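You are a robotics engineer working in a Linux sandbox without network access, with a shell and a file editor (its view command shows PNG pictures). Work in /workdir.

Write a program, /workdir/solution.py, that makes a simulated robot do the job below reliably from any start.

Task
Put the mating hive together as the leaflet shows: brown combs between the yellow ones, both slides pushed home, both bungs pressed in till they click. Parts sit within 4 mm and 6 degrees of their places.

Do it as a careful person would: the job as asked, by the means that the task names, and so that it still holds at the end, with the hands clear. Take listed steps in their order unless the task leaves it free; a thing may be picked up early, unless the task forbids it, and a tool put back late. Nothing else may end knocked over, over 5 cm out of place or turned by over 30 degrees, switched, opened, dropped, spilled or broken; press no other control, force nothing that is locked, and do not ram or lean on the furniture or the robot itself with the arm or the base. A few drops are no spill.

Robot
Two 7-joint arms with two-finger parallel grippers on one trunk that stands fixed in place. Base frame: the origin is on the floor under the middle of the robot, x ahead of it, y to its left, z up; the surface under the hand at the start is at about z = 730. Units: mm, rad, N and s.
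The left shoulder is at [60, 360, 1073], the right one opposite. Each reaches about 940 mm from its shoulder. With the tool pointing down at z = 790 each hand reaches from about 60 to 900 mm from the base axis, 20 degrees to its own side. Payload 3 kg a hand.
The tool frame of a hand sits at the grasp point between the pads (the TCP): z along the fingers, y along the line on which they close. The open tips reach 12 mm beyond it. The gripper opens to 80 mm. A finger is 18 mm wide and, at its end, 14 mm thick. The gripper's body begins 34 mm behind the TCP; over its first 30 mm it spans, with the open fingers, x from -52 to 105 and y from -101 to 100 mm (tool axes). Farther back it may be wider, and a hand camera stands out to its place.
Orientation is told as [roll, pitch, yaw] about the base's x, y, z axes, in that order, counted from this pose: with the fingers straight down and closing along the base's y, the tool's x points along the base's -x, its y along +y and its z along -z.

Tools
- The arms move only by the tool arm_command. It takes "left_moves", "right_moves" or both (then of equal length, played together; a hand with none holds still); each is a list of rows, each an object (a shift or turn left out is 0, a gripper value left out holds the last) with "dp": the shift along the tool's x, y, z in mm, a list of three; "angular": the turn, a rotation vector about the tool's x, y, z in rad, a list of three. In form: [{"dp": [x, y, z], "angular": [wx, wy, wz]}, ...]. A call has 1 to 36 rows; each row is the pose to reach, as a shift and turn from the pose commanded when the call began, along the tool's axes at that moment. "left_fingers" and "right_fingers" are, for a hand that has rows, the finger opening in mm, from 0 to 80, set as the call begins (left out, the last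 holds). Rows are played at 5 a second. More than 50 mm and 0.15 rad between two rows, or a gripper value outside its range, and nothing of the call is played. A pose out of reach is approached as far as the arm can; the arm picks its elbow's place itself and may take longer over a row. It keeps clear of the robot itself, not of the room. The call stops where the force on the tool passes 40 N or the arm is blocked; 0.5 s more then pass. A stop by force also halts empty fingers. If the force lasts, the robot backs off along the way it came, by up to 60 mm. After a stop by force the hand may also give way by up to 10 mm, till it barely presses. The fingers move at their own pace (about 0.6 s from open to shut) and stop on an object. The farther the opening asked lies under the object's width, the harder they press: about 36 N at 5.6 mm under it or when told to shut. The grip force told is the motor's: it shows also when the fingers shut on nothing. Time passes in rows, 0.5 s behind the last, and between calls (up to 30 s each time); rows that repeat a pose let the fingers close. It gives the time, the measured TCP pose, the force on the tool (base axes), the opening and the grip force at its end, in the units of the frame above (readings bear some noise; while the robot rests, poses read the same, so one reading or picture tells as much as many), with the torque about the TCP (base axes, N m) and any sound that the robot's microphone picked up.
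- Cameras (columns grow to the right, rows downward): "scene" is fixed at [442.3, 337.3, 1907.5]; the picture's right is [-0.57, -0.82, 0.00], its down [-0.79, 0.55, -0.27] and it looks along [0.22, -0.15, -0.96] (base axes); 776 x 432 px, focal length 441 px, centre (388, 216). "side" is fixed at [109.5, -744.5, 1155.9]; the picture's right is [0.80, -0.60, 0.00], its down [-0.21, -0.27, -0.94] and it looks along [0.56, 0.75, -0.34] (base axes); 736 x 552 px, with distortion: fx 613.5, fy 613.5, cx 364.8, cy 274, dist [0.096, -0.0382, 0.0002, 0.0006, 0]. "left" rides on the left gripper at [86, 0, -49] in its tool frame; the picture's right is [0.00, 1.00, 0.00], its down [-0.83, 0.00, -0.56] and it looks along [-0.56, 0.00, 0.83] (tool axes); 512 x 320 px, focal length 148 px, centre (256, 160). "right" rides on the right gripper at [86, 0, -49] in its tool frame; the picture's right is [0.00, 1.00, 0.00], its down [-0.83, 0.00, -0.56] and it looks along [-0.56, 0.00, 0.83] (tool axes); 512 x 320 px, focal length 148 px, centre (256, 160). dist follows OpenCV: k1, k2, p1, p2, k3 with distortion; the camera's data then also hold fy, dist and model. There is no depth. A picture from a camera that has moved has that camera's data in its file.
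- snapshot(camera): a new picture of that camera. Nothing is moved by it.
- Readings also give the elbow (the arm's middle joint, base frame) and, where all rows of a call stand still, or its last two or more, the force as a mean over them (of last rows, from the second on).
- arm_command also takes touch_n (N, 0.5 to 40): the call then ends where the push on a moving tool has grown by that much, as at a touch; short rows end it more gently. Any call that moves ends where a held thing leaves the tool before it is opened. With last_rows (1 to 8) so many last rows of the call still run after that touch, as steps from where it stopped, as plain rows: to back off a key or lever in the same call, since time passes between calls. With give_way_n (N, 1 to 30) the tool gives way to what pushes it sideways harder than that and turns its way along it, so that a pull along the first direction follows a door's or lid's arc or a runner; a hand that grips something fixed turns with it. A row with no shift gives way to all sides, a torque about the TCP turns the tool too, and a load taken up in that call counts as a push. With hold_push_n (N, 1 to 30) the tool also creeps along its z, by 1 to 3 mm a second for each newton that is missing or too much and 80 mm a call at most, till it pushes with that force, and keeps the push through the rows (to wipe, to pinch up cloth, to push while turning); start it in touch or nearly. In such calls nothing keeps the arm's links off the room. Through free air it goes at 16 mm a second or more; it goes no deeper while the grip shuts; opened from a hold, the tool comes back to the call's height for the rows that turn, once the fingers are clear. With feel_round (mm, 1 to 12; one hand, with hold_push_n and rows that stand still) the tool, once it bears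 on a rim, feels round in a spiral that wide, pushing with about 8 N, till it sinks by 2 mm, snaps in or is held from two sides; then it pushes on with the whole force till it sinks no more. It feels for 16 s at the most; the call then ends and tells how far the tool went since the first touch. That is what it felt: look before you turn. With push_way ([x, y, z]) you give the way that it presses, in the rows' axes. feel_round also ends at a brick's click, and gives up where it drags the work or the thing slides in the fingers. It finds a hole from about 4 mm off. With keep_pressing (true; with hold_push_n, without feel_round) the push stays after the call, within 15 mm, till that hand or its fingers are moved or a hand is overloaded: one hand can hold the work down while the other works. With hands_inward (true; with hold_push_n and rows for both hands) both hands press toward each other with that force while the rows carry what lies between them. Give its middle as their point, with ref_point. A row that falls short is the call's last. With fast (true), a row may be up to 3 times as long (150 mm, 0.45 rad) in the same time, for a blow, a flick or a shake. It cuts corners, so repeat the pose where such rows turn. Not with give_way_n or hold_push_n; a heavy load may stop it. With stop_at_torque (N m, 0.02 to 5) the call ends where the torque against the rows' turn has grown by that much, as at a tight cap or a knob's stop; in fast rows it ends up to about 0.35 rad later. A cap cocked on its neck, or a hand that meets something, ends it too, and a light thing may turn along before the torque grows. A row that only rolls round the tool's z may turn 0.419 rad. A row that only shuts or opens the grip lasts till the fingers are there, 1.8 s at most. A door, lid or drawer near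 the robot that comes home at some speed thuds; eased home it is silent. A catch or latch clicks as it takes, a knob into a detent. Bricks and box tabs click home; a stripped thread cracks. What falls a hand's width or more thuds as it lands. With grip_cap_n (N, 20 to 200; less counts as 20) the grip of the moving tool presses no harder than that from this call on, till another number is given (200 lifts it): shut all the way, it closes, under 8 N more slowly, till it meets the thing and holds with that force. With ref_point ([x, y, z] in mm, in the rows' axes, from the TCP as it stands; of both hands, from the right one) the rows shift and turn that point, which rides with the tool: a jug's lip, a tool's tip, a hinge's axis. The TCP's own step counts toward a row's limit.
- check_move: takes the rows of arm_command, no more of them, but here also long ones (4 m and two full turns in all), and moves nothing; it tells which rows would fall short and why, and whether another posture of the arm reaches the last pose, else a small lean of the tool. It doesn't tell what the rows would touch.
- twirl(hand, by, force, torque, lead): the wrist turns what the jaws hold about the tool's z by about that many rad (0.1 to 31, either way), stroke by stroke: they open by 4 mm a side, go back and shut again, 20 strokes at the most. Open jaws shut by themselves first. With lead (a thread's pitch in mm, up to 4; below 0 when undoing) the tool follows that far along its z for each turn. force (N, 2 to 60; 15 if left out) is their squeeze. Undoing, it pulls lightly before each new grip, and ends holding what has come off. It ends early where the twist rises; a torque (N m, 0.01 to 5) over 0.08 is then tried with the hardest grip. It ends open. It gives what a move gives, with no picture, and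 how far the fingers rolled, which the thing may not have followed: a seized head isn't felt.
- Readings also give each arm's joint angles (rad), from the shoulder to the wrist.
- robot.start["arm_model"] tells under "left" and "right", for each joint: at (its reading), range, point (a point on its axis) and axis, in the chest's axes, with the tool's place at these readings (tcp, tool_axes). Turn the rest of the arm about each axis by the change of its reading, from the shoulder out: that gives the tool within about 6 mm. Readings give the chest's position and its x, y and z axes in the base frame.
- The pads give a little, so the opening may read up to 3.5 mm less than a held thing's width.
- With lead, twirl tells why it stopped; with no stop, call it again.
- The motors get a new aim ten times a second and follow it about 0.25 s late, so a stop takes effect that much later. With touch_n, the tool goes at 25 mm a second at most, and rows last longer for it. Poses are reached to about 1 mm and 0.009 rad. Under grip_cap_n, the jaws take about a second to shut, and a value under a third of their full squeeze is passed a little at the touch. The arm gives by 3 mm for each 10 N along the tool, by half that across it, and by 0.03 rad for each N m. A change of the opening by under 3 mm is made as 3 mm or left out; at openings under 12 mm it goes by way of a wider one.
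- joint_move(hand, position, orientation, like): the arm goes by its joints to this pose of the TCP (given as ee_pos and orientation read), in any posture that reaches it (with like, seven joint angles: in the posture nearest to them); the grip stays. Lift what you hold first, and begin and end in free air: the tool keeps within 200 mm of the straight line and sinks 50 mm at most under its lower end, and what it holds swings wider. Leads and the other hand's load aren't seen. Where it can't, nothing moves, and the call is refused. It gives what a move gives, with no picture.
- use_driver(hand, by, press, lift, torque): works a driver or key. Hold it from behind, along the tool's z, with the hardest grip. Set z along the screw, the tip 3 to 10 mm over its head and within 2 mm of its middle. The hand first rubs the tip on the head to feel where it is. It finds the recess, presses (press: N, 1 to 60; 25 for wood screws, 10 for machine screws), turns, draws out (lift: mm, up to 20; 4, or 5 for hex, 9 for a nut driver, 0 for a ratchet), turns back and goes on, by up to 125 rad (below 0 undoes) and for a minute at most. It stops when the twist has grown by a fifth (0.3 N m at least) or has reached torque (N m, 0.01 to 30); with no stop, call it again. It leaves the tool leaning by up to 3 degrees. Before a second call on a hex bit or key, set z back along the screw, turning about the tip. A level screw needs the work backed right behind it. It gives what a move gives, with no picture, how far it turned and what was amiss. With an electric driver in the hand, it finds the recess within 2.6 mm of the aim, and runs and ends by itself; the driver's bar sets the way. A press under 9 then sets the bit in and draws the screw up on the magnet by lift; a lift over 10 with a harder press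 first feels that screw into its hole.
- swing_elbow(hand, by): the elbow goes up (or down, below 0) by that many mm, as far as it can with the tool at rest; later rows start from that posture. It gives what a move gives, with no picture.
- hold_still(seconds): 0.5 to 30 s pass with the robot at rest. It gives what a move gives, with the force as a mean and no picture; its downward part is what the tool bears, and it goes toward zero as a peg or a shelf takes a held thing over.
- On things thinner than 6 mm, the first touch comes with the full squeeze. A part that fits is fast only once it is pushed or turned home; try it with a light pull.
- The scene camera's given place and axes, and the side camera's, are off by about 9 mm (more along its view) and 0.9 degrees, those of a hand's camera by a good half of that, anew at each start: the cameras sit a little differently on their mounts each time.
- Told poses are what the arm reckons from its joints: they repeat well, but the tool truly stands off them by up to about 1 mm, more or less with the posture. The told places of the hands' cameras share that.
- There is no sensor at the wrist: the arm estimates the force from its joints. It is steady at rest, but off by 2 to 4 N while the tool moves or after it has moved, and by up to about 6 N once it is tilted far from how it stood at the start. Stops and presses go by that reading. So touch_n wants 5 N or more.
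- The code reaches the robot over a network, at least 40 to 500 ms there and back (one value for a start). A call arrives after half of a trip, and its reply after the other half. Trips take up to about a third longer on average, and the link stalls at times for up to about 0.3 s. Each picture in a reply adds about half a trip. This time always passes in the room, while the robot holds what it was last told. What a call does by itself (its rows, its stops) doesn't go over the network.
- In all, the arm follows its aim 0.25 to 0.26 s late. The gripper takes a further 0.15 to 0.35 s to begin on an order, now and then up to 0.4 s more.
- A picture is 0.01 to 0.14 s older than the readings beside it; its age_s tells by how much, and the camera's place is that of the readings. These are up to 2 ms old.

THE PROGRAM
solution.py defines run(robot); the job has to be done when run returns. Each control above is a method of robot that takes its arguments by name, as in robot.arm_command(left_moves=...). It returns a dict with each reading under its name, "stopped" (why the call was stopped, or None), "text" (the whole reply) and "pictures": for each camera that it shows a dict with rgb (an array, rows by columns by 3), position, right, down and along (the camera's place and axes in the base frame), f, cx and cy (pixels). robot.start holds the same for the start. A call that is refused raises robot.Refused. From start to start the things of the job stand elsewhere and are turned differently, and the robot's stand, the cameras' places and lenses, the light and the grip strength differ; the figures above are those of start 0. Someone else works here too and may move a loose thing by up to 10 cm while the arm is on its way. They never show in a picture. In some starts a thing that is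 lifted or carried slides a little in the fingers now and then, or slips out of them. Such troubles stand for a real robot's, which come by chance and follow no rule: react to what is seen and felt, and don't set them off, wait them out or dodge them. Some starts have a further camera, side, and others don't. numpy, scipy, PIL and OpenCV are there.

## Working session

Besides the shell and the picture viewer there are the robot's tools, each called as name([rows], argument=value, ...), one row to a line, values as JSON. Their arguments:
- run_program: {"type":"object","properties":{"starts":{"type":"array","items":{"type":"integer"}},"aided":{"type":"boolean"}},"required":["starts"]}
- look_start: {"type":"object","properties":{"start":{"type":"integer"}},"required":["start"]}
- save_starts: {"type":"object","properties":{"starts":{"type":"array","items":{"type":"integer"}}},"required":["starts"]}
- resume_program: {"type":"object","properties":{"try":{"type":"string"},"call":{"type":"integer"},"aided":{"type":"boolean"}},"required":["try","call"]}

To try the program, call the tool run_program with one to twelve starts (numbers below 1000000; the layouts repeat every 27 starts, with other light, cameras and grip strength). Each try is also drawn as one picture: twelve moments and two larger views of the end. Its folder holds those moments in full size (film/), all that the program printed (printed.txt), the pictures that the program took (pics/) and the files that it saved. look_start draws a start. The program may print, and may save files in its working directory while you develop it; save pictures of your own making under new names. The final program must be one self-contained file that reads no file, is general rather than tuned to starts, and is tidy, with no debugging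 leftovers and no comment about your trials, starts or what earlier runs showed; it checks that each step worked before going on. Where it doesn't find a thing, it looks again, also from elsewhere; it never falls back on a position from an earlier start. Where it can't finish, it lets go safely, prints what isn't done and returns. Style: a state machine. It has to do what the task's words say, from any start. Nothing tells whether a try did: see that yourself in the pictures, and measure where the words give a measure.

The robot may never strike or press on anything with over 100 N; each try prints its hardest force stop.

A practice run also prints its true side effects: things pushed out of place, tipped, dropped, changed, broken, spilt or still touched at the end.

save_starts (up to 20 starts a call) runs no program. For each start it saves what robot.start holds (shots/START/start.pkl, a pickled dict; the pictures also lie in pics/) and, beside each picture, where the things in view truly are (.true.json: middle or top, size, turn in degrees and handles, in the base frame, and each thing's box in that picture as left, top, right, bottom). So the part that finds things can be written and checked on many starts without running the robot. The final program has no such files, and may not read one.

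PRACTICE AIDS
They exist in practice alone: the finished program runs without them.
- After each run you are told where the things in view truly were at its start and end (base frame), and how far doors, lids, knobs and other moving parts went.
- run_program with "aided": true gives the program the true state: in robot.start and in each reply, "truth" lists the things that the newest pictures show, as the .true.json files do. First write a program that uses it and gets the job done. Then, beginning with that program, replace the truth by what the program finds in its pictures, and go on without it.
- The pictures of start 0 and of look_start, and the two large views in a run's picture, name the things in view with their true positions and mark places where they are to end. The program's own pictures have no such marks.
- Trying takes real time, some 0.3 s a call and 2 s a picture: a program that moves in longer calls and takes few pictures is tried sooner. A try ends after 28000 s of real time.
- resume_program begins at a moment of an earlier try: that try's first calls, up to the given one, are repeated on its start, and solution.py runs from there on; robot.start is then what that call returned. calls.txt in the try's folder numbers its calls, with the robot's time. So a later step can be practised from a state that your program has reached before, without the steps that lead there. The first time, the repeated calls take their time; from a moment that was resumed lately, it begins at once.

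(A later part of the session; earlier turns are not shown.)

View /tmp/a.png

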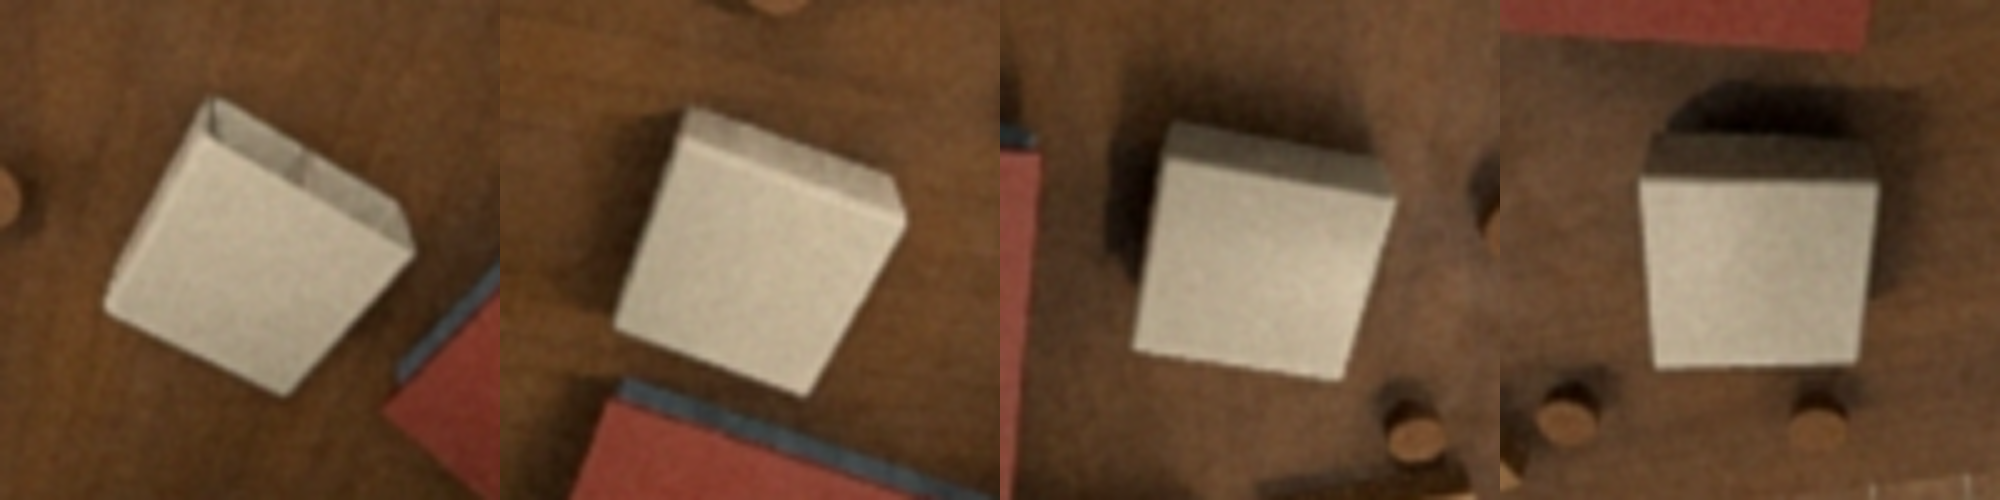

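```bash
cd /workdir && wc -l src/*.py && cat src/a_geom.py src/b_model.py
```

```text
   206 src/a_geom.py
   100 src/b_model.py
   217 src/c_fit.py
   274 src/d_find.py
   159 src/d_hunt.py
   183 src/e_arm.py
   686 src/f_plan.py
   172 src/g_bench.py
   473 src/h_job.py
     4 src/z_run.py
  2474 total
"""Assembles the mating hive in the order of its leaflet.

Every part has a small polyhedral model.  The parts are found by colour in the
cameras' pictures, measured by fitting the models' edges, gripped in a way that
is both within reach and clear of the neighbours, guided in under the eyes of
both hand cameras, and measured again where they sit.  Units: mm, N, degrees.
"""
import itertools
from collections import Counter, namedtuple
from dataclasses import dataclass, replace
from enum import Enum, auto
from functools import cached_property, lru_cache, partial

import cv2
import numpy as np
from scipy.ndimage import gaussian_filter
from scipy.sparse import csr_matrix
from scipy.sparse.csgraph import dijkstra
from scipy.spatial import ConvexHull
from scipy.spatial.transform import Rotation

HANDS = ("left", "right")
TABLE = 730.0
UP = np.array([0.0, 0.0, 1.0])


# ------------------------------------------------------------------ geometry

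def shift(x=0.0, y=0.0, z=0.0):
    T = np.eye(4)
    T[:3, 3] = x, y, z
    return T


def turn(axis, degrees):
    T = np.eye(4)
    i, j = {"x": (1, 2), "y": (2, 0), "z": (0, 1)}[axis]
    T[i, i] = T[j, j] = np.cos(np.radians(degrees))
    T[j, i] = np.sin(np.radians(degrees))
    T[i, j] = -T[j, i]
    return T


def frame(position, axes):
    T = shift(*position)
    T[:3, :3] = Rotation.from_matrix(axes).as_matrix()
    return T


def twist(step):
    """The pose for a shift step[:3] and a rotation vector step[3:] (rad)."""
    T = shift(*step[:3])
    T[:3, :3] = Rotation.from_rotvec(step[3:]).as_matrix()
    return T


def untwist(T):
    return np.r_[T[:3, 3], Rotation.from_matrix(T[:3, :3]).as_rotvec()]


def inverse(T):
    return np.linalg.inv(T)


def apply(T, points):
    return np.asarray(points, float) @ T[:3, :3].T + T[:3, 3]


def unit(v):
    v = np.asarray(v, float)
    return v / np.maximum(np.linalg.norm(v, axis=-1, keepdims=True), 1e-9)


def on_table(x, y, yaw):
    return shift(x, y, TABLE) @ turn("z", yaw)


def yaw_of(T):
    return np.degrees(np.arctan2(T[1, 0], T[0, 0]))


def lean_of(T):
    return np.degrees(np.arccos(np.clip(T[2, 2], -1, 1)))


def stands_on_bench(T):
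    return lean_of(T) < 5 and abs(T[2, 3] - TABLE) < 2.5


def wrap(degrees):
    return (degrees + 180) % 360 - 180


def apart(A, B):
    """Distance and angle between two poses."""
    cosine = (np.trace(A[:3, :3].T @ B[:3, :3]) - 1) / 2
    return np.linalg.norm(A[:3, 3] - B[:3, 3]), np.degrees(np.arccos(np.clip(cosine, -1, 1)))


def between(A, B, share):
    """The pose that share of the way from A to B."""
    turned = A @ twist(np.r_[0, 0, 0, untwist(inverse(A) @ B)[3:] * share])
    return frame(A[:3, 3] + (B[:3, 3] - A[:3, 3]) * share, turned[:3, :3])


def box(colour, x, y, z):
    return colour, np.array(list(itertools.product(x, y, z)), float)


def prism(colour, axis, span, outline):
    """A convex outline drawn out along one axis."""
    return colour, np.array([np.insert(np.array(p, float), axis, s) for s in span for p in outline])


def disc(colour, x, y, radius, z, sides=20):
    a = np.arange(sides) * 2 * np.pi / sides
    return prism(colour, 2, z, np.c_[x + radius * np.cos(a), y + radius * np.sin(a)])


def mirrored(axis, *solids):
    flip = np.where(np.arange(3) == axis, -1, 1)
    return list(solids) + [(colour, corners * flip) for colour, corners in solids]


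class Shape:
    """A union of convex solids, each of one colour, with points along its edges and on its faces."""

    def __init__(self, solids, spacing=3.0):
        self.solids = [corners for _, corners in solids]
        self.corners = np.vstack(self.solids)
        self.low, self.high = self.corners.min(0), self.corners.max(0)
        self.middle, self.radius = (self.low + self.high) / 2, np.linalg.norm(self.high - self.low) / 2
        self.colours = np.array([COLOURS.index(colour) for colour, _ in solids])
        faces, edges, skin, first = [], [], [], 0
        for _, corners in solids:
            planes = []
            for plane in ConvexHull(corners).equations:
                if all(plane[:3] @ known[:3] < 0.99999 for known in planes):
                    planes.append(plane)
            planes = np.array(planes)
            touch = abs(corners @ planes[:, :3].T + planes[:, 3]) < 0.02
            for i, j in itertools.combinations(range(len(corners)), 2):
                shared = np.flatnonzero(touch[i] & touch[j])
                if len(shared) >= 2:
                    count = max(1, int(np.linalg.norm(corners[i] - corners[j]) / spacing))
                    edges += [(first + i, first + j, (k + 0.5) / count, *planes[shared[:2], :3].ravel())
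                              for k in range(count)]
            skin += [self._face_points(corners[touch[:, k]], planes, k, len(faces)) for k in range(len(planes))]
            faces.append(planes)
            first += len(corners)
        self.planes = np.vstack(faces)
        self.starts = np.cumsum([0] + [len(planes) for planes in faces[:-1]])
        self.owner = np.repeat(np.arange(len(faces)), [len(planes) for planes in faces])
        edges = np.array(edges)
        a, b = self.corners[edges[:, 0].astype(int)], self.corners[edges[:, 1].astype(int)]
        points = a + (b - a) * edges[:, 2:3]
        sides = edges[:, 3:].reshape(-1, 2, 3)
        bare = (self.distance(points + 0.3 * unit(sides.sum(1))) > 0.02)
        self.edge_points, self.edge_ways, self.edge_sides = points[bare], unit(b - a)[bare], sides[bare]
        self.edge_lots = (np.arange(bare.sum()) * 0.618034) % 1
        self.spacing = spacing
        skin = np.vstack(skin)
        skin = skin[self.distance(skin[:, :3] + 0.5 * skin[:, 3:6]) > 0.1]
        self.skin, self.skin_normals = skin[:, :3], skin[:, 3:6]
        self.skin_colours = self.colours[skin[:, 6].astype(int)]
        self.shell = np.vstack([self.corners, self.edge_points[self.edge_lots < 0.4], self.skin[::3]])

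    @staticmethod
    def _face_points(corners, planes, k, solid, pitch=7.0):
        normal, middle = planes[k, :3], corners.mean(0)
        u = unit(np.cross(normal, np.eye(3)[np.argmin(abs(normal))]))
        v = np.cross(normal, u)
        grid = []
        for way in (u, v):
            reach = (corners - middle) @ way
            count = max(1, round(np.ptp(reach) / pitch))
            grid.append(reach.min() + (np.arange(count) + 0.5) / count * np.ptp(reach))
        points = np.array([middle + a * u + b * v for a in grid[0] for b in grid[1]])
        points = points[(points @ planes[:, :3].T + planes[:, 3]).max(1) < 0.05]
        return np.c_[points, np.tile(np.r_[normal, solid], (len(points), 1))]

    def distance(self, points):
        """Signed distance of points from the shape; never more than the true one."""
        heights = points @ self.planes[:, :3].T + self.planes[:, 3]
        return np.maximum.reduceat(heights, self.starts, axis=1).min(1)

    def cast(self, origin, ways):
        """For rays from one origin: the range to the first hit (inf for none) and the face hit."""
        ways = np.where(abs(ways) < 1e-9, 1e-9, ways)
        near, far = (self.low - origin) / ways, (self.high - origin) / ways
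        leave = np.maximum(near, far).min(1)
        rays = np.flatnonzero((np.minimum(near, far).max(1) <= leave) & (leave > 0))
        reach, face = np.full(len(ways), np.inf), np.zeros(len(ways), int)
        if len(rays):
            slope = (ways[rays] @ self.planes[:, :3].T).astype(np.float32)
            slope[slope == 0] = 1e-9
            t = -(self.planes[:, :3] @ origin + self.planes[:, 3]).astype(np.float32) / slope
            entries = np.where(slope < 0, t, -np.inf)
            enter = np.maximum.reduceat(entries, self.starts, axis=1)
            leave = np.minimum.reduceat(np.where(slope > 0, t, np.inf), self.starts, axis=1)
            enter[(enter > leave) | (enter <= 0)] = np.inf
            solid = enter.argmin(1)
            reach[rays] = enter[np.arange(len(rays)), solid]
            face[rays] = np.where(self.owner == solid[:, None], entries, -np.inf).argmax(1)
        return reach, face


# -------------------------------------------------------------------- models

# Each paint against the bench, in logarithms: brightness, red less green, blue less green; then their spreads.
PAINTS = {"table": ((-0.03, -0.02, -0.03), (0.32, 0.07, 0.10)), "blue": ((0.30, -0.59, 0.50), (0.50, 0.10, 0.10)),
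          "red": ((-0.05, 0.42, 0.14), (0.40, 0.16, 0.12)), "green": ((-0.15, -0.62, 0.00), (0.40, 0.20, 0.13)),
          "white": ((0.70, -0.34, 0.31), (0.35, 0.07, 0.08)), "wood": ((0.60, -0.16, -0.02), (0.22, 0.07, 0.09)),
          "brown": ((-0.20, 0.02, 0.03), (0.50, 0.08, 0.14)), "cork": ((0.15, -0.04, -0.03), (0.20, 0.06, 0.08)),
          "pine": ((0.40, -0.07, 0.00), (0.25, 0.04, 0.07)), "dark": ((-1.00, 0.00, -0.15), (0.50, 0.20, 0.25)),
          "wax": ((-0.45, 0.11, -0.08), (0.45, 0.055, 0.22)), "yellow": ((0.00, -0.14, -0.62), (0.60, 0.08, 0.25))}
COLOURS = list(PAINTS) + ["metal", "any", "robot"]
ROBOT = COLOURS.index("robot")
TO_PAINT = np.array([[1 / 3, 1, 0], [1 / 3, -1, -1], [1 / 3, 0, 1]])
TINTS = np.array([mean for mean, _ in PAINTS.values()] + [[np.nan] * 3] * 3) @ np.linalg.inv(TO_PAINT)
TINTS[[COLOURS.index("brown"), COLOURS.index("cork")]] = np.nan  # Brighter or darker than what is round them, by the light.

# The body's x runs from the entrance to the feeder; the floor slide goes in from its -y side.
NOTCHES = [-103.5 + 35 * k for k in range(5)]
FRAMES = ("comb", "foundation")
PARTS = ("floor", "gate", "grid", "feeder", *FRAMES, "crown", "bung", "roof")
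GROOVE = 61.5
HOLES = (-80.0, 80.0)
RACK_SLOTS = [shift(x, 0, 18) for x in (-80, -40, 0, 40, 80)]
BLOCK_SLOTS = [shift(x, 0, 6) for x in (-25, 25)]


def make_shapes():
    teeth = [(-122, NOTCHES[0] - 9.2)] + [(x + 9.2, x + 25.8) for x in NOTCHES[:-1]] + [(NOTCHES[-1] + 9.2, 54)]
    pegs = [(-97.5, -89.3), (89.3, 97.5)] + [(x + 9.3, x + 30.7) for x in (-80, -40, 0, 40)]
    solids = {
        "body": [box("wood", (-136, 136), (-69, 69), (0, 8)), box("wood", (-171.5, -136), (-49.7, 49.7), (0, 16.5)),
                 box("any", (-122, 122), (-55, 55), (13, 17)), box("dark", (-100, 100), (-69.03, -68), (8, 12.8)),
                 box("dark", (-136.03, -135), (-23, 23), (16.5, 30))]
        + mirrored(0, box("blue", (122, 136), (-69, 69), (8, 125)))
        + mirrored(1, box("blue", (-122, 122), (55, 69), (8, 111)), box("blue", (-122, 122), (62, 69), (111, 125)),
                   box("metal", (-145, -142), (25, 36), (16.5, 69.5)), box("metal", (-142, -136), (31, 36), (16.5, 69.5)),
                   box("wood", (GROOVE - 6, GROOVE - 3), (49, 55), (17, 110)),
                   box("wood", (GROOVE + 3, GROOVE + 6), (49, 55), (17, 110)),
                   *[box("metal", x, (55.6, 62), (111, 117)) for x in teeth]),
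        "floor": [prism("white", 2, (0, 3.5), [(-98.4, 0), (98.4, 0), (98.4, 121.5), (92, 127.5), (-92, 127.5), (-98.4, 121.5)]),
                  box("wood", (-105.5, 105.5), (-7.3, 0), (0.6, 15)), box("wood", (-11.3, 11.3), (-30.7, -7.3), (0.6, 19.3))],
        "gate": [box("red", (-2, 2), (-29.8, 29.8), (0, 74)), box("red", (-23.6, -2), (-7.6, 7.6), (57, 74))],
        "grid": [box("green", (-1.9, 1.9), (-54, 54), (0, 104))],
        "feeder": [box("white", (-21.1, 21.1), (-4, 4), (80, 98.4)), box("any", (-20, 20), (-48, 48), (0, 3))]
        + mirrored(0, box("white", (21.1, 23.1), (-49.1, 49.1), (1.5, 98.4)))
        + mirrored(1, prism("white", 2, (1.5, 98.4), [(-23.1, 49.1), (23.1, 49.1), (21.1, 51.1), (-21.1, 51.1)])),
        "comb": [box("brown", (-8, 8), (-61, 61), (82, 92)), box("brown", (-7.4, 7.4), (-50, 50), (0, 82))],
        "foundation": [box("wood", (-8, 8), (-61, 61), (82, 92)), box("wood", (-7.4, 7.4), (-50, 50), (0, 82))],
        "crown": [box("wood", (-136.3, 136.3), (-69, 69), (1, 7)), box("wood", (-27, 27), (-7.3, 7.3), (7, 26)),
                  box("any", (-110, 110), (-45, 45), (0, 1))] + [disc("dark", x, 0, 13, (2, 7.03)) for x in HOLES],
        "bung": [disc("cork", 0, 0, 16.8, (7.7, 22.4)), disc("cork", 0, 0, 11.5, (0, 7.7))],
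        "roof": [box("wood", (-152, 152), (-8.8, 8.8), (66, 89.3)),
                 prism("blue", 0, (-146, 146), [(-78, 0), (78, 0), (78, 34), (0, 66.5), (-78, 34)])]
        + mirrored(1, prism("red", 0, (-153, 153), [(0, 72), (88.7, 34), (88.7, 30.4), (0, 68.4)])),
        "block": [box("pine", (-44.8, 44.8), (-64.4, 64.4), (1.2, 6)), box("pine", (-22.2, 22.2), (-64.4, 64.4), (6, 25.7)),
                  box("any", (-35, 35), (-55, 55), (0, 1.2))] + mirrored(0, box("pine", (27.8, 44.8), (-64.4, 64.4), (6, 25.7))),
        "rack": [box("pine", (-99.6, 99.6), (-69, 69), (1.8, 6)), box("any", (-90, 90), (-60, 60), (0, 1.8))]
        + mirrored(1, box("pine", (-99.6, 99.6), (55.3, 69), (6, 100)), box("pine", (-99.6, 99.6), (63, 69), (100, 106.5)),
                   *[box("pine", x, (55.6, 62), (100, 106)) for x in pegs]),
        "leaflet": [prism("white", 0, (-210, 210), [(0, 2), (125.5, 271), (128, 270), (2.5, 1)])],
    }
    return {kind: Shape(parts) for kind, parts in solids.items()}


SHAPES = make_shapes()
FINGER = Shape([prism("robot", 0, (-9.5, 9.5), [(0, 12), (13, 12), (0, -9), (15, -9)]),
                prism("robot", 0, (-11, 11), [(3, -9), (15, -9), (12, -34), (28, -34)])], 4)
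PALM = Shape([prism("robot", 1, (-102, 102), [(-20, -34), (20, -34), (31, -75), (-31, -75), (31, -100), (-31, -100)])], 6)
WRIST = Shape([disc("robot", 0, 0, 50, (-290, -95), 10), box("robot", (-52, -20), (-20, 20), (-95, -45)),
               prism("robot", 1, (-16, 16), [(97, -41), (75, -55), (108, -63), (90, -79)]),
               prism("robot", 1, (-7, 7), [(78, -60), (88, -77), (25, -92), (25, -106)]),
               box("robot", (-25, 25), (-90, 90), (-148, -104))], 8)
PAD_OUTLINE = np.array([(8.75, 0, 10.3), (8.75, 9.3, 10.3), (8.75, 9.7, -5.1), (-8.75, 9.7, -5.1), (-8.75, 0, -5.1)])
TOOL_DOWN = turn("y", 180)
CAMERA = frame([86, 0, -49], np.array([[0, 1, 0], [-0.828, 0, -0.561], [-0.561, 0, 0.828]]).T)


def hand_bodies(tool, opening, whole=True):
    """The shapes of a hand with their poses; its own camera has no view of the wrist."""
    fingers = [(FINGER, tool @ turn("z", side) @ shift(0, opening / 2, 0)) for side in (0, 180)]
    return fingers + [(PALM, tool)] + [(WRIST, tool)] * whole


class Thing:
    """A part or a fixture.  Its pose is in the base frame, or in the tool frame of the hand that holds it."""

    def __init__(self, kind, pose, rests=False, host=None):
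        self.kind, self.shape, self.pose = kind, SHAPES[kind], pose
        self.rests, self.host, self.hand = rests, host, None
        self.match = self.weakest = self.seen = self.grain = self.paint = 0.0
        self.false_alarms, self.failed_grips = 0, []

    @property
    def middle(self):
        return apply(self.pose, self.shape.middle)

    @property
    def is_sure(self):
        """Whether its last fit leaves no doubt."""
        return self.match + self.weakest > 1.04
```

```bash
cd /workdir && cat src/e_arm.py
```

```text
# ---------------------------------------------------------------- the arms

SIDE = {"left": 1, "right": -1}
OTHER = {"left": "right", "right": "left"}
UPPER_ARM, FOREARM, WRIST_OFFSET, HAND_LENGTH = 326.6, 392.8, 88.0, 207.0
FULL_STRETCH = 713.0
TWIST_RANGE = (-195.0, 105.0)


class Trouble(Exception):
    """A step didn't go as planned."""


def tool_pose(x, y, z, yaw=0.0, tilt=0.0):
    """Fingers down, turned by yaw, and tilted away from the hand camera's side."""
    return shift(x, y, z) @ turn("z", yaw) @ turn("y", -tilt) @ TOOL_DOWN


class Posture:
    """How an arm with its elbow up reaches a tool pose."""

    def __init__(self, hand, tool):
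        self.hand, self.tool = hand, tool
        self.shoulder = np.array([60.0, 360.0 * SIDE[hand], 1073.0])
        z = tool[:3, 2]
        flange = tool[:3, 3] - HAND_LENGTH * z
        forearm = (flange - self.shoulder) * [1, 1, 0]
        for _ in range(5):
            link = forearm - (forearm @ z) * z
            self.link = link / (np.sqrt(link @ link) + 1e-9)
            self.wrist = flange - WRIST_OFFSET * self.link
            line = self.wrist - self.shoulder
            self.stretch, level = np.sqrt(line @ line), np.hypot(line[0], line[1])
            cosine = (FOREARM ** 2 + self.stretch ** 2 - UPPER_ARM ** 2) / (2 * FOREARM * self.stretch)
            slope = np.arctan2(line[2], level) - np.arccos(min(cosine, 1))
            outward = line * [1, 1, 0] / level
            forearm = outward * np.cos(slope - 0.212) + UP * np.sin(slope - 0.212)
        self.elbow = self.wrist - FOREARM * (outward * np.cos(slope) + UP * np.sin(slope))
        self.bend = np.degrees(np.arccos(np.clip(forearm @ z, -1, 1)))
        lift = outward * -np.sin(slope - 0.212) + UP * np.cos(slope - 0.212)
        self.roll = np.degrees(np.arccos(np.clip(-unit(z - (z @ forearm) * forearm) @ lift, -1, 1)))
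        turned = np.degrees(np.arctan2(-self.link @ tool[:3, 1], -self.link @ tool[:3, 0])) * SIDE[hand]
        self.twist = (turned + 225) % 360 - 225

    @property
    def feasible(self):
        return (330 < self.stretch < FULL_STRETCH and 8 < self.bend < 160 and self.roll < 95
                and TWIST_RANGE[0] < self.twist < TWIST_RANGE[1])

    @property
    def strain(self):
        """Zero for an easy posture, about one next to a limit."""
        excess = [(self.stretch - 680) / 30, (35 - self.bend) / 25, (self.roll - 45) / 40,
                  (self.twist - 80) / 30, (-170 - self.twist) / 30]
        return float((np.maximum(excess, 0) ** 2).sum())

    def balls(self):
        """Centres and radii of balls that cover the wrist and the forearm."""
        flange = self.wrist + WRIST_OFFSET * self.link
        centres = [flange + self.tool[:3, 2] * k for k in (-30, 30, 85)] + list(np.linspace(self.wrist, self.elbow, 6))
        return np.array(centres), np.array([58, 58, 56, 85, 80, 72, 72, 72, 80])

    def twisted(self, twist):
        return self.tool @ turn("z", (self.twist - twist) * SIDE[self.hand])


def within_reach(hand, tool, spare=2.0):
    """The pose, drawn in toward the shoulder if it is too far out."""
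    for _ in range(2):
        posture = Posture(hand, tool)
        excess = max(posture.stretch - FULL_STRETCH + spare, 0)
        tool = shift(*(unit((posture.shoulder - posture.wrist) * [1, 1, 0]) * excess)) @ tool
    return tool


def sweep(hand, start, end, step=20.0):
    """Poses from start to end on a straight line, turning the way round that the wrist allows."""
    twists = Posture(hand, start).twist, Posture(hand, end).twist
    axis = np.cross(start[:3, 2], end[:3, 2])
    tip = unit(axis) * np.arctan2(np.linalg.norm(axis), start[:3, 2] @ end[:3, 2])
    count = int(max(apart(start, end)[0] / step, abs(twists[1] - twists[0]) * 4 / step,
                    np.degrees(np.linalg.norm(tip)) * 4 / step)) + 1
    poses = []
    for share in np.arange(1, count) / count:
        tool = twist(np.r_[0, 0, 0, tip * share]) @ start
        tool[:3, 3] = start[:3, 3] + (end[:3, 3] - start[:3, 3]) * share
        poses.append(Posture(hand, within_reach(hand, tool)).twisted(twists[0] + (twists[1] - twists[0]) * share))
    return poses + [end]


def paced(start, poses, pace, spin):
    """Rows along a path of poses: at most pace mm and spin degrees each, eased at both ends."""
    path = [start] + list(poses)
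    marks = np.cumsum([0] + [max(d / pace, a / spin, 1e-6) for d, a in map(apart, path, path[1:])])
    count = int(np.ceil(marks[-1] + min(marks[-1], 2.0)))
    speeds = np.minimum(np.minimum(np.arange(1, count + 1), np.arange(count, 0, -1)) / 3, 1)
    rows = []
    for mark in np.cumsum(speeds) / speeds.sum() * marks[-1]:
        k = min(max(np.searchsorted(marks, mark), 1), len(marks) - 1)
        rows.append(between(path[k - 1], path[k], (mark - marks[k - 1]) / (marks[k] - marks[k - 1])))
    return rows


class Arms:
    """The robot's controls in terms of poses in the base frame."""

    def __init__(self, robot):
        self.robot, self.reply = robot, robot.start
        self.mounts = {camera: np.eye(4) for camera in HANDS}
        self.aims = {hand: self.tool(hand) for hand in HANDS}
        self.clicks = 0

    def tool(self, hand):
        axes = Rotation.from_euler("xyz", self.reply[hand + "_orientation"]).as_matrix()
        return frame(self.reply[hand + "_ee_pos"], axes) @ TOOL_DOWN

    def opening(self, hand):
        return self.reply[hand + "_opening"]

    def wound_up(self, hand):
        """Whether the shoulder's joints have crept far round against each other."""
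        return max(abs(self.reply[hand + "_joint angles"][k]) for k in (0, 2)) > 1.3

    def raise_elbow(self, hand):
        """With the elbow back and out to the side, the shoulder would wind itself up on the next long reach."""
        _, nod, swivel, *_ = self.reply[hand + "_joint angles"]
        if nod < 0 and abs(np.sin(nod) * np.sin(swivel)) > 0.28 and not self.wound_up(hand):
            self.reply = self.robot.swing_elbow(hand=hand, by=45)
            self.aims[hand] = self.tool(hand)

    def unwind(self, hand):
        """Changes to the plain posture for the present pose; gives whether that was possible."""
        swing, nod, swivel, *rest = self.reply[hand + "_joint angles"]
        like = [np.radians(wrap(np.degrees(swing + swivel))), nod * np.cos(swivel), 0.0, *rest]
        try:
            self.reply = self.robot.joint_move(hand=hand, position=list(self.reply[hand + "_ee_pos"]), like=like,
                                               orientation=list(self.reply[hand + "_orientation"]))
        except self.robot.Refused:
            return False
        self.aims[hand] = self.tool(hand)
        return True

    def play(self, hand, rows, fingers=None, **options):
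        """Plays rows of poses; gives the reason if the arm stopped on the way."""
        for first in range(0, len(rows), 36):
            batch = rows[first:first + 36]
            steps = [untwist(inverse(self.aims[hand]) @ row) for row in batch]
            order = {hand + "_moves": [{"dp": s[:3].tolist(), "angular": s[3:].tolist()} for s in steps]}
            if fingers is not None:
                order[hand + "_fingers"] = float(fingers)
            self.reply = self.robot.arm_command(**order, **options)
            self.clicks += any(line.startswith("heard") and ("snap" in line or "click" in line)
                               for line in self.reply["text"].splitlines())
            miss = max(apart(self.tool(hand), batch[-1]))
            stopped = self.reply["stopped"] or ("out of reach" if "out of reach" in self.reply["text"] and miss > 6 else None)
            # Rows count from the commanded pose, round which the joints' friction scatters the measured one.
            self.aims[hand] = between(batch[-1], self.tool(hand), 1.0 if stopped or miss > 3 else 0.3)
            if stopped:
                return stopped
        return None

    def move(self, hand, *poses, pace=35.0, spin=6.0, **options):
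        rows = paced(self.aims[hand], poses, pace, spin)
        return self.play(hand, rows + rows[-1:], **options)

    def travel(self, hand, *poses, **options):
        """A move through what should be free air."""
        stopped = self.move(hand, *poses, **options)
        if stopped:
            raise Trouble(f"the {hand} arm stopped: {stopped}")

    def fingers(self, hand, opening):
        """Sets the fingers, once more if a stop halted them; gives the opening reached."""
        for _ in range(3):
            if not self.play(hand, [self.aims[hand]] * 4, fingers=opening):
                break
        return self.opening(hand)

    def snapshot(self, camera):
        picture = self.robot.snapshot(camera=camera)["pictures"][camera]
        return View(camera, picture, self.mounts, {hand: self.tool(hand) for hand in HANDS},
                    {hand: self.opening(hand) for hand in HANDS})
```

```bash
cd /workdir && sed -n 1,350p src/f_plan.py
```

```text
# ------------------------------------------------------------------ planning

@dataclass(eq=False)
class Grip:
    """The tool's pose in a thing's frame, the thing's width there, and how wide the fingers come to it.

    A canted grip takes a plate at a slant, and the jaws turn the plate in line as it is lifted."""
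    pose: np.ndarray
    width: float
    opening: float
    cost: float
    cant: float = 0.0

    @cached_property
    def taking(self):
        return self.pose @ turn("x", self.cant)

    @cached_property
    def corners(self):
        """The corners of the open hand, in the thing's frame."""
        return np.vstack([apply(pose, shape.corners) for shape, pose in hand_bodies(self.pose, self.opening)])


Transfer = namedtuple("Transfer", "thing hand grip place track", defaults=[None])
Pull = namedtuple("Pull", "thing hand point press way")
Push = namedtuple("Push", "thing hand poke")
FLIPS = (np.eye(4), HALF_TURN)
HOVER = 70.0
SAG = 8.0  # Room under a carried thing for it to slide into.
TIPS = {"gate": -76, "bung": 17}  # How far out of an attitude of rest a part can be let go, to tip into it.
SLOT_WAYS = {"rack": ((108, 0), [(9, 2)]), "block": ((30, 0), [(20, 14)])}


class Place:
    """Where a thing is to go: a pose on a host (or on the bench), and the way in as shifts from it.

    A plain number stands for a shift outward.  The catches are the stretches on which the thing could snag.
    A thing that is let go leaning tips into the settled pose."""

    def __init__(self, host, pose, way=(10, 0), catches=(), outward=UP, settled=None):
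        self.host, self.pose, self.catches = host, pose, catches
        self.settled = pose if settled is None else settled
        self.outward = np.array(outward, float)
        self.way = [self.outward * offset if np.isscalar(offset) else np.array(offset, float) for offset in way]

    def at(self, offset=(0, 0, 0)):
        return (self.host.pose if self.host else np.eye(4)) @ shift(*offset) @ self.pose

    def miss(self, pose):
        """How far out of this place a thing at that pose is, and how far to the side of the way in."""
        offset = (self.host.pose[:3, :3].T if self.host else np.eye(3)) @ (pose - self.at())[:3, 3]
        return offset @ self.outward, offset - offset @ self.outward * self.outward


def present_place(thing):
    """The place in which a thing stands, for putting it back."""
    if not thing.host:
        return Place(None, thing.pose)
    return Place(thing.host, inverse(thing.host.pose) @ thing.pose, *SLOT_WAYS[thing.host.kind])


def pinch(x, y, tip, yaw, tilt):
    """The tool pose that has the fingers' lowest corner at that height."""
    angle = np.radians(tilt)
    return tool_pose(x, y, tip + 12.6 * np.cos(angle) + 9.5 * abs(np.sin(angle)), yaw, tilt)


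def poking(point, way, tool):
    """The pose, turned like tool, at which shut fingertips that come that way touch the point."""
    edge = apply(tool, [9.5 * np.clip(10 * tool[:3, 0] @ way, -1, 1), 0, 12])
    return shift(*(point - edge)) @ tool


def fan(x, y, tip, yaw, width, opening, tilts=(0, 10, 20, 30), cost=0.0):
    """Grips from above, with the hand tilted either way."""
    return [Grip(pinch(x, y, tip, yaw + side, way * tilt), width, opening, cost + 0.5 * (tilt / 30) ** 2)
            for tilt in tilts for way in (1, -1)[:1 + (tilt > 0)] for side in (0, 180)]


def slanted(x, z, lean, width, opening, cost=0.0, turned=np.eye(4)):
    """The two grips that close along y, with the hand leaning by that angle."""
    return [Grip(turned @ tool_pose(x, 0, z, 0, lean) @ flip, width, opening, cost) for flip in FLIPS]


def round_rim(half, height, width, opening, inset=8, sides=30):
    """Grips on the two faces of a plate, all round its rim."""
    grips = []
    for y, z in set(itertools.product((-1, 0, 1), repeat=2)) - {(0, 0)}:
        depth, spread = (inset, 60) if y and z else (inset - 4, sides)
        anchor = shift(0, y * (half - depth), height / 2 + z * (height / 2 - depth)) @ turn("x", np.degrees(np.arctan2(-y, z)))
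        for lean in range(-spread, spread + 1, 15):
            grips += slanted(0, 0, lean, width, opening, abs(lean) / 100, anchor @ turn("z", 90))
    return grips


def canted(grips, *angles):
    return [replace(grip, cost=grip.cost + angle / 30, cant=way * angle) for grip in grips for angle in angles for way in (-1, 1)]


def by_lugs():
    """Grips on a lug of a frame that lies flat."""
    return [grip for end in (-1, 1) for face in (-1, 1) for lean, out, up in ((20, 64.5, 7.6), (30, 65.5, 8.2), (40, 66.2, 8.3))
            for grip in slanted(0, 0, end * lean, 10, 26, lean / 60,
                                shift(face * up, end * out, 87) @ turn("y", 90 * face) @ turn("z", -90))]


GRIPS = {
    "body": [grip for y in (-62, 62) for x in (-88, -45, 0, 36, 90) for grip in fan(x, y, 88, 0, 14, 36, (0, 15), abs(x) / 200)],
    "floor": [Grip(tool_pose(0, -24.5, 17, 90, tilt), 22.6, 45, (tilt - 22) / 20) for tilt in (22, 27)]
    + fan(0, -20.5, 4, 90, 22.6, 45, (0,), 1.0),
    "gate": [grip for lean in (5, 15, 25, 35, 45, 55, 70, 90, 110)
             for grip in slanted(-18.5, 70 if lean < 30 else 67, lean, 15.2, 34, 0.5 * ((lean - 25) / 30) ** 2)]
    + [replace(grip, pose=turn("y", -90) @ grip.pose) for grip in fan(65.5, 0, 3.5, 90, 17, 34, (0, 12, 24, 34), 2)],
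    "grid": fan(0, 0, 82, 90, 3.8, 24),
    "feeder": fan(0, 0, 78, 0, 8, 30, (0, 8, 16, 24)),
    "comb": fan(0, 0, 77, 90, 16, 28, (0, 10, 20, 28, 35)) + fan(0, 0, 83, 90, 16, 22.5, cost=1.0),
    "foundation": fan(0, 0, 85.5, 90, 16, 28, (0, 10, 20, 28, 35)) + fan(0, 0, 85.5, 90, 16, 22.5, cost=1.0),
    "crown": fan(0, 0, 11.5, 0, 14.6, 40) + fan(0, 0, 11.5, 90, 54, 78, cost=0.2),
    "bung": [grip for yaw in range(0, 180, 30) for grip in fan(0, 0, 10.5, yaw, 33.6, 56, (0, 15, 28))],
    "roof": fan(0, 0, 70, 0, 17.6, 42, (0, 10, 20, 30)),
}
# For a part that has fallen over: further grips, and the attitudes in which it can rest halfway to upright.
RESCUES = {
    "gate": ([grip for x, z, opening in ((0, 58, 76), (0, 64, 68), (5, 28, 70)) for lean in range(-132, 130, 12)
              for grip in slanted(x, z, lean, 59.6, opening, (76 - opening) / 20)]
             + [replace(grip, cost=grip.cost + 1) for grip in round_rim(29.8, 74, 4, 26)], [turn("y", GATE_RESTS[1])]),
    "grid": (round_rim(54, 104, 3.8, 26, 10), [turn("x", 90), turn("x", -90), turn("x", 180)]),
    "feeder": (round_rim(51, 98.4, 46.2, 68, 12) + [grip for way in (-1, 1) for lean in (36, 42, 50)
                                                    for grip in slanted(way * 3, 92, way * lean, 8, 28)],
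               [turn("x", 90), turn("x", -90)]),
    "bung": ([grip for yaw in range(0, 360, 30) for lean in (42, 48, 62, 75, 90, 105, 120, 133)
              for grip in slanted(0, 0, lean, 33.6, 56, 0, shift(z=16 if lean < 90 else 7) @ turn("z", yaw)
                                  @ turn("y", -lean) @ shift(z=3) @ turn("y", lean))]
             + [grip for yaw in range(0, 180, 15) for grip in fan(0, 0, 13, yaw, 33.6, 44, (0, 20), 1.0)], [turn("y", 90)]),
    **dict.fromkeys(FRAMES, (round_rim(50, 92, 15.4, 32) + by_lugs() + fan(0, 0, 87.5, 90, 16, 26, cost=1.0),
                             [turn("x", 82.4), turn("x", -82.4)])),
}
CANTED = {"grid": canted(round_rim(54, 104, 3.8, 32, 11, 45), 20, 32, 44),
          "feeder": canted(round_rim(51, 98.4, 46.2, 78, 11, 45), 20, 28),
          **dict.fromkeys(FRAMES, canted(round_rim(50, 92, 15.4, 46, 11, 45), 20, 30, 40))}
# Where shut fingertips can push a part home, in the axes of its host and from its origin, and at what cost.
POKES = {"floor": [(poking(np.array([x, y, z]), np.array([0, 1, 0]), tool_pose(0, 0, 0, 90 + yaw, tilt) @ flip),
                    abs(x) / 50 + abs(yaw) / 40 + abs(tilt - 28) / 30)
                   for x, y, z in ((0, -30.7, 11), (-50, -7.3, 9), (50, -7.3, 9))
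                   for yaw in (0, -20, 20) for tilt in (16, 28, 36) for flip in FLIPS],
         "bung": [(poking(22.4 * UP, -UP, tool_pose(0, 0, 0, yaw, tilt)), abs(tilt) / 40)
                  for yaw in range(0, 360, 30) for tilt in (0, -15, 15, -28, 28)]}


def gap(one, pose, other, other_pose, limit):
    """The distance between two shapes, or the limit if they are farther apart."""
    relative = inverse(other_pose) @ pose
    if np.linalg.norm(apply(relative, one.middle) - other.middle) > one.radius + other.radius + limit:
        return limit
    least = limit
    for source, target, T in ((one, other, relative), (other, one, inverse(relative))):
        points = apply(T, source.shell)
        points = points[((points > target.low - limit - 4) & (points < target.high + limit + 4)).all(1)]
        if not len(points):
            break
        least = min(least, target.distance(points).min())
    return least


def shape_clear(shape, pose, things, margin):
    return all(gap(shape, pose, thing.shape, thing.pose, margin) >= margin for thing in things)


def bench_clear(shape, pose, margin):
    if apply(pose, shape.corners)[:, 2].min() > TABLE + margin:
        return True
    x, _, z = apply(pose, np.vstack([shape.corners, shape.shell])).T
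    return not ((z < TABLE + margin) & (x > Planner.edge - margin - 4)).any()


def hand_clear(hand, tool, opening, things, margin=0.5):
    """Whether the fingers keep that margin from the bench and the things, and the arm a wider one."""
    for shape, pose in hand_bodies(tool, opening):
        room = margin if shape is FINGER else margin + 2.5
        if not (bench_clear(shape, pose, room) and shape_clear(shape, pose, things, room)):
            return False
    centres, radii = Posture(hand, tool).balls()
    return all((thing.shape.distance(apply(inverse(thing.pose), centres)) > radii + margin).all()
               for thing in things if apply(thing.pose, thing.shape.corners)[:, 2].max() > (centres[:, 2] - radii).min())


def effort(hand, *tools):
    """The worst strain in these poses; infinite if the arm can't take one of them."""
    worst = 0.0
    for tool in tools:
        posture = tool[2, 2] < -0.3 and Posture(hand, tool)
        if not (posture and posture.feasible):
            return np.inf
        worst = max(worst, posture.strain)
    return worst


def winding(hand, start, end):
    """By how many degrees the wrist turns between two poses."""
    return abs(Posture(hand, end).twist - Posture(hand, start).twist)


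def above(tool, height):
    """The pose from which a hand comes down to this one; a tilted hand goes the last bit along its fingers."""
    steep = tool[2, 2] > -0.75 or abs(tool[2, 1]) > 0.15
    return shift(z=height) @ tool @ shift(z=-20 if steep else -7 * (tool[2, 2] > -0.97))


def shaft_clear(hand, tool, opening, things):
    """Whether a hand can come down to this pose."""
    shaft = [tool] + [above(tool, z) for z in (2, 10, 20, 40, HOVER, 110)]
    return all(hand_clear(hand, pose, opening, things) for pose in shaft)


def letting_go(thing, grip, place):
    """The opening at which a hand lets go."""
    return grip.width + 4 if thing.kind in FRAMES and place.host else grip.opening


def family(thing, things):
    """A thing with all that it carries."""
    return [thing] + [member for guest in things if guest.host is thing for member in family(guest, things)]


def without(things, *unwanted):
    return [thing for thing in things if thing not in unwanted]


class Planner:
    """Finds ways to move one thing, with all that it carries, among the others."""

    edge = -np.inf  # The x of the bench's near edge, as the survey has found it.

    def __init__(self, thing, things, fallen=False, pose=None):
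        grips, attitudes = RESCUES[thing.kind] if fallen else ([], [])
        self.thing, self.grips, self.tip = thing, GRIPS[thing.kind] + grips, TIPS.get(thing.kind, 0) * fallen
        self.attitudes = attitudes + [turn("y", GATE_RESTS[0] if thing.kind == "gate" else 0)]
        self.pose, self.things, self.members = thing.pose if pose is None else pose, things, family(thing, things)
        self.others, self.canted = without(things, *self.members), CANTED.get(thing.kind, []) * (fallen and not thing.host)

    def copies(self, pose):
        """The thing and its guests as they would stand with the thing at that pose."""
        moved, copies = pose @ inverse(self.thing.pose), {}
        for member in self.members:
            copies[member] = Thing(member.kind, moved @ member.pose, host=copies.get(member.host))
        return list(copies.values())

    def options(self, poses, among=None):
        """The hands and grips whose arm can hold the thing in all these poses, easiest first."""
        if among is None:
            among = [(1.5 * self.thing.failed_grips.count((hand, grip)), hand, grip) for hand in HANDS for grip in self.grips]
        lowest = min(poses, key=lambda pose: pose[2, 3])[2]
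        rated = [(max(cost, grip.cost + effort(hand, *(pose @ grip.pose for pose in poses))), hand, grip)
                 for cost, hand, grip in among if (grip.corners @ lowest[:3]).min() + lowest[3] > TABLE]
        return sorted((option for option in rated if option[0] < np.inf), key=lambda option: option[0])

    def takes(self, pose, among=None):
        return self.options([pose, shift(z=HOVER) @ pose], among)

    @cached_property
    def holds(self):
        """The hands and grips whose arm can reach the thing where it is."""
        tools, failed = [(grip, self.pose @ grip.taking) for grip in self.canted], self.thing.failed_grips
        rated = [(grip.cost + effort(hand, tool, above(tool, HOVER)) + 1.5 * failed.count((hand, grip)), hand, grip)
                 for grip, tool in tools for hand in HANDS if tool[2, 2] < -0.3]
        return self.takes(self.pose) + [option for option in rated if option[0] < np.inf]

    def puts(self, place, among=None):
        return self.options([place.at(offset) for offset in place.way], among)

    def can_take(self, hand, grip, pose):
        return shaft_clear(hand, pose @ grip.taking, grip.opening, self.others + self.copies(pose))

    def can_put(self, hand, grip, place):
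        end = place.at(place.way[-1])
        shares = () if place.settled is place.pose else (0.2, 0.4, 0.6)
        falling = [Thing(self.thing.kind, between(place.pose, place.settled, share)) for share in shares]
        if self.thing.kind == "gate" and place.host and place.host.kind == "body" and (grip.pose @ CAMERA)[0, 3] > 0:
            return False  # The wall would hide the gate from the hand's camera.
        return (shaft_clear(hand, end @ grip.pose, letting_go(self.thing, grip, place), self.others + self.copies(end) + falling)
                and all(hand_clear(hand, place.at(offset) @ grip.pose, grip.width, self.others) for offset in place.way))

    def way_free(self, place):
        """Whether the thing itself has room on its way in."""
        hive = place.host and (place.host.host or place.host)
        strangers = without(self.others, *family(hive, self.others)) if hive else self.others
        return all(shape_clear(member.shape, member.pose, strangers, 3 if place.host else 14)
                   for offset in place.way for member in self.copies(place.at(offset)))

    def beginnings(self):
        """The hands and grips that can take the thing from where it is."""
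        return (option for option in self.holds if self.can_take(*option[1:], self.pose))

    def endings(self, places):
        """The hands and grips that can put the thing in one of these places."""
        found, options = set(), [(*option, place) for place in filter(self.way_free, places) for option in self.puts(place)]
        for cost, hand, grip, place in sorted(options, key=lambda option: option[0]):
            if (hand, grip) not in found and self.can_put(hand, grip, place):
                found.add((hand, grip))
                yield cost, hand, grip

    def direct(self, places):
        """The easiest transfer with one grip to any of these places, or None."""
        can_take = lru_cache(None)(partial(self.can_take, pose=self.pose))
        options = [(cost + winding(hand, self.pose @ grip.pose, place.at() @ grip.pose) / 300, hand, grip, place)
                   for place in places if self.way_free(place) for cost, hand, grip in self.puts(place, self.holds)]
        for _, hand, grip, place in sorted(options, key=lambda option: option[0]):
            if can_take(hand, grip) and self.can_put(hand, grip, place):
                return Transfer(self.thing, hand, grip, place)
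        return None

    def spots(self):
        """Groups of places in which the thing could be set down, the handiest first."""
        rests = [resting(self.thing.kind, attitude) for attitude in self.attitudes]
        if self.thing.kind == "grid":
            return ([Place(block, slot @ flip @ rest, *SLOT_WAYS["block"]) for rest in rests for flip in FLIPS]
                    for block in self.others if block.kind == "block" for slot in BLOCK_SLOTS)
        spots = sorted(itertools.product(range(590, 760, 30), range(-320, 321, 40)),
                       key=lambda spot: np.hypot(3 * (spot[0] - 600), spot[1]))
        rests = [turn("z", yaw) @ rest for rest in rests for yaw in range(0, 360, 30)]
        return ([Place(None, on_table(x, y, 0) @ rest) for rest in rests
                 if x + apply(rest, self.thing.shape.corners)[:, 0].min() > self.edge + 30] for x, y in spots[:60])

    def arrivals(self, place):
        """A place of rest, and if there is one, the place from which the thing tips into it."""
        if not self.tip or place.pose[2, 0] > 0.5:
            return [place]
        tip, corners = turn("y", self.tip), self.thing.shape.corners
        pivot = corners[apply(place.pose @ tip, corners)[:, 2].argmin()]
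        return [place, Place(None, place.pose @ about(pivot, tip), settled=place.pose)]

    def rests(self, places, beginnings=None):
        """Free places, in reach of one of these beginnings, from which one grip takes the thing to one of these places."""
        endings = list(self.endings(places[:24]))
        for group in self.spots() if endings else ():
            rated = []
            for place in group:
                in_reach = beginnings is None or any(self.puts(arrival, beginnings) for arrival in self.arrivals(place))
                if in_reach and (place.host or self.way_free(place)):
                    options = self.takes(place.at(), endings)[:12]
                    costs = (cost for cost, *option in options if self.can_take(*option, place.at()))
                    rated.append((next(costs, np.inf), place))
            yield from (place for cost, place in sorted(rated, key=lambda pair: pair[0]) if cost < 1.8)

    def relay(self, places):
        """A transfer to a place from which the thing can be taken on, or None."""
        beginnings = list(self.beginnings())
        rests = itertools.islice(self.rests(places, beginnings), 60 if beginnings else 0)
```

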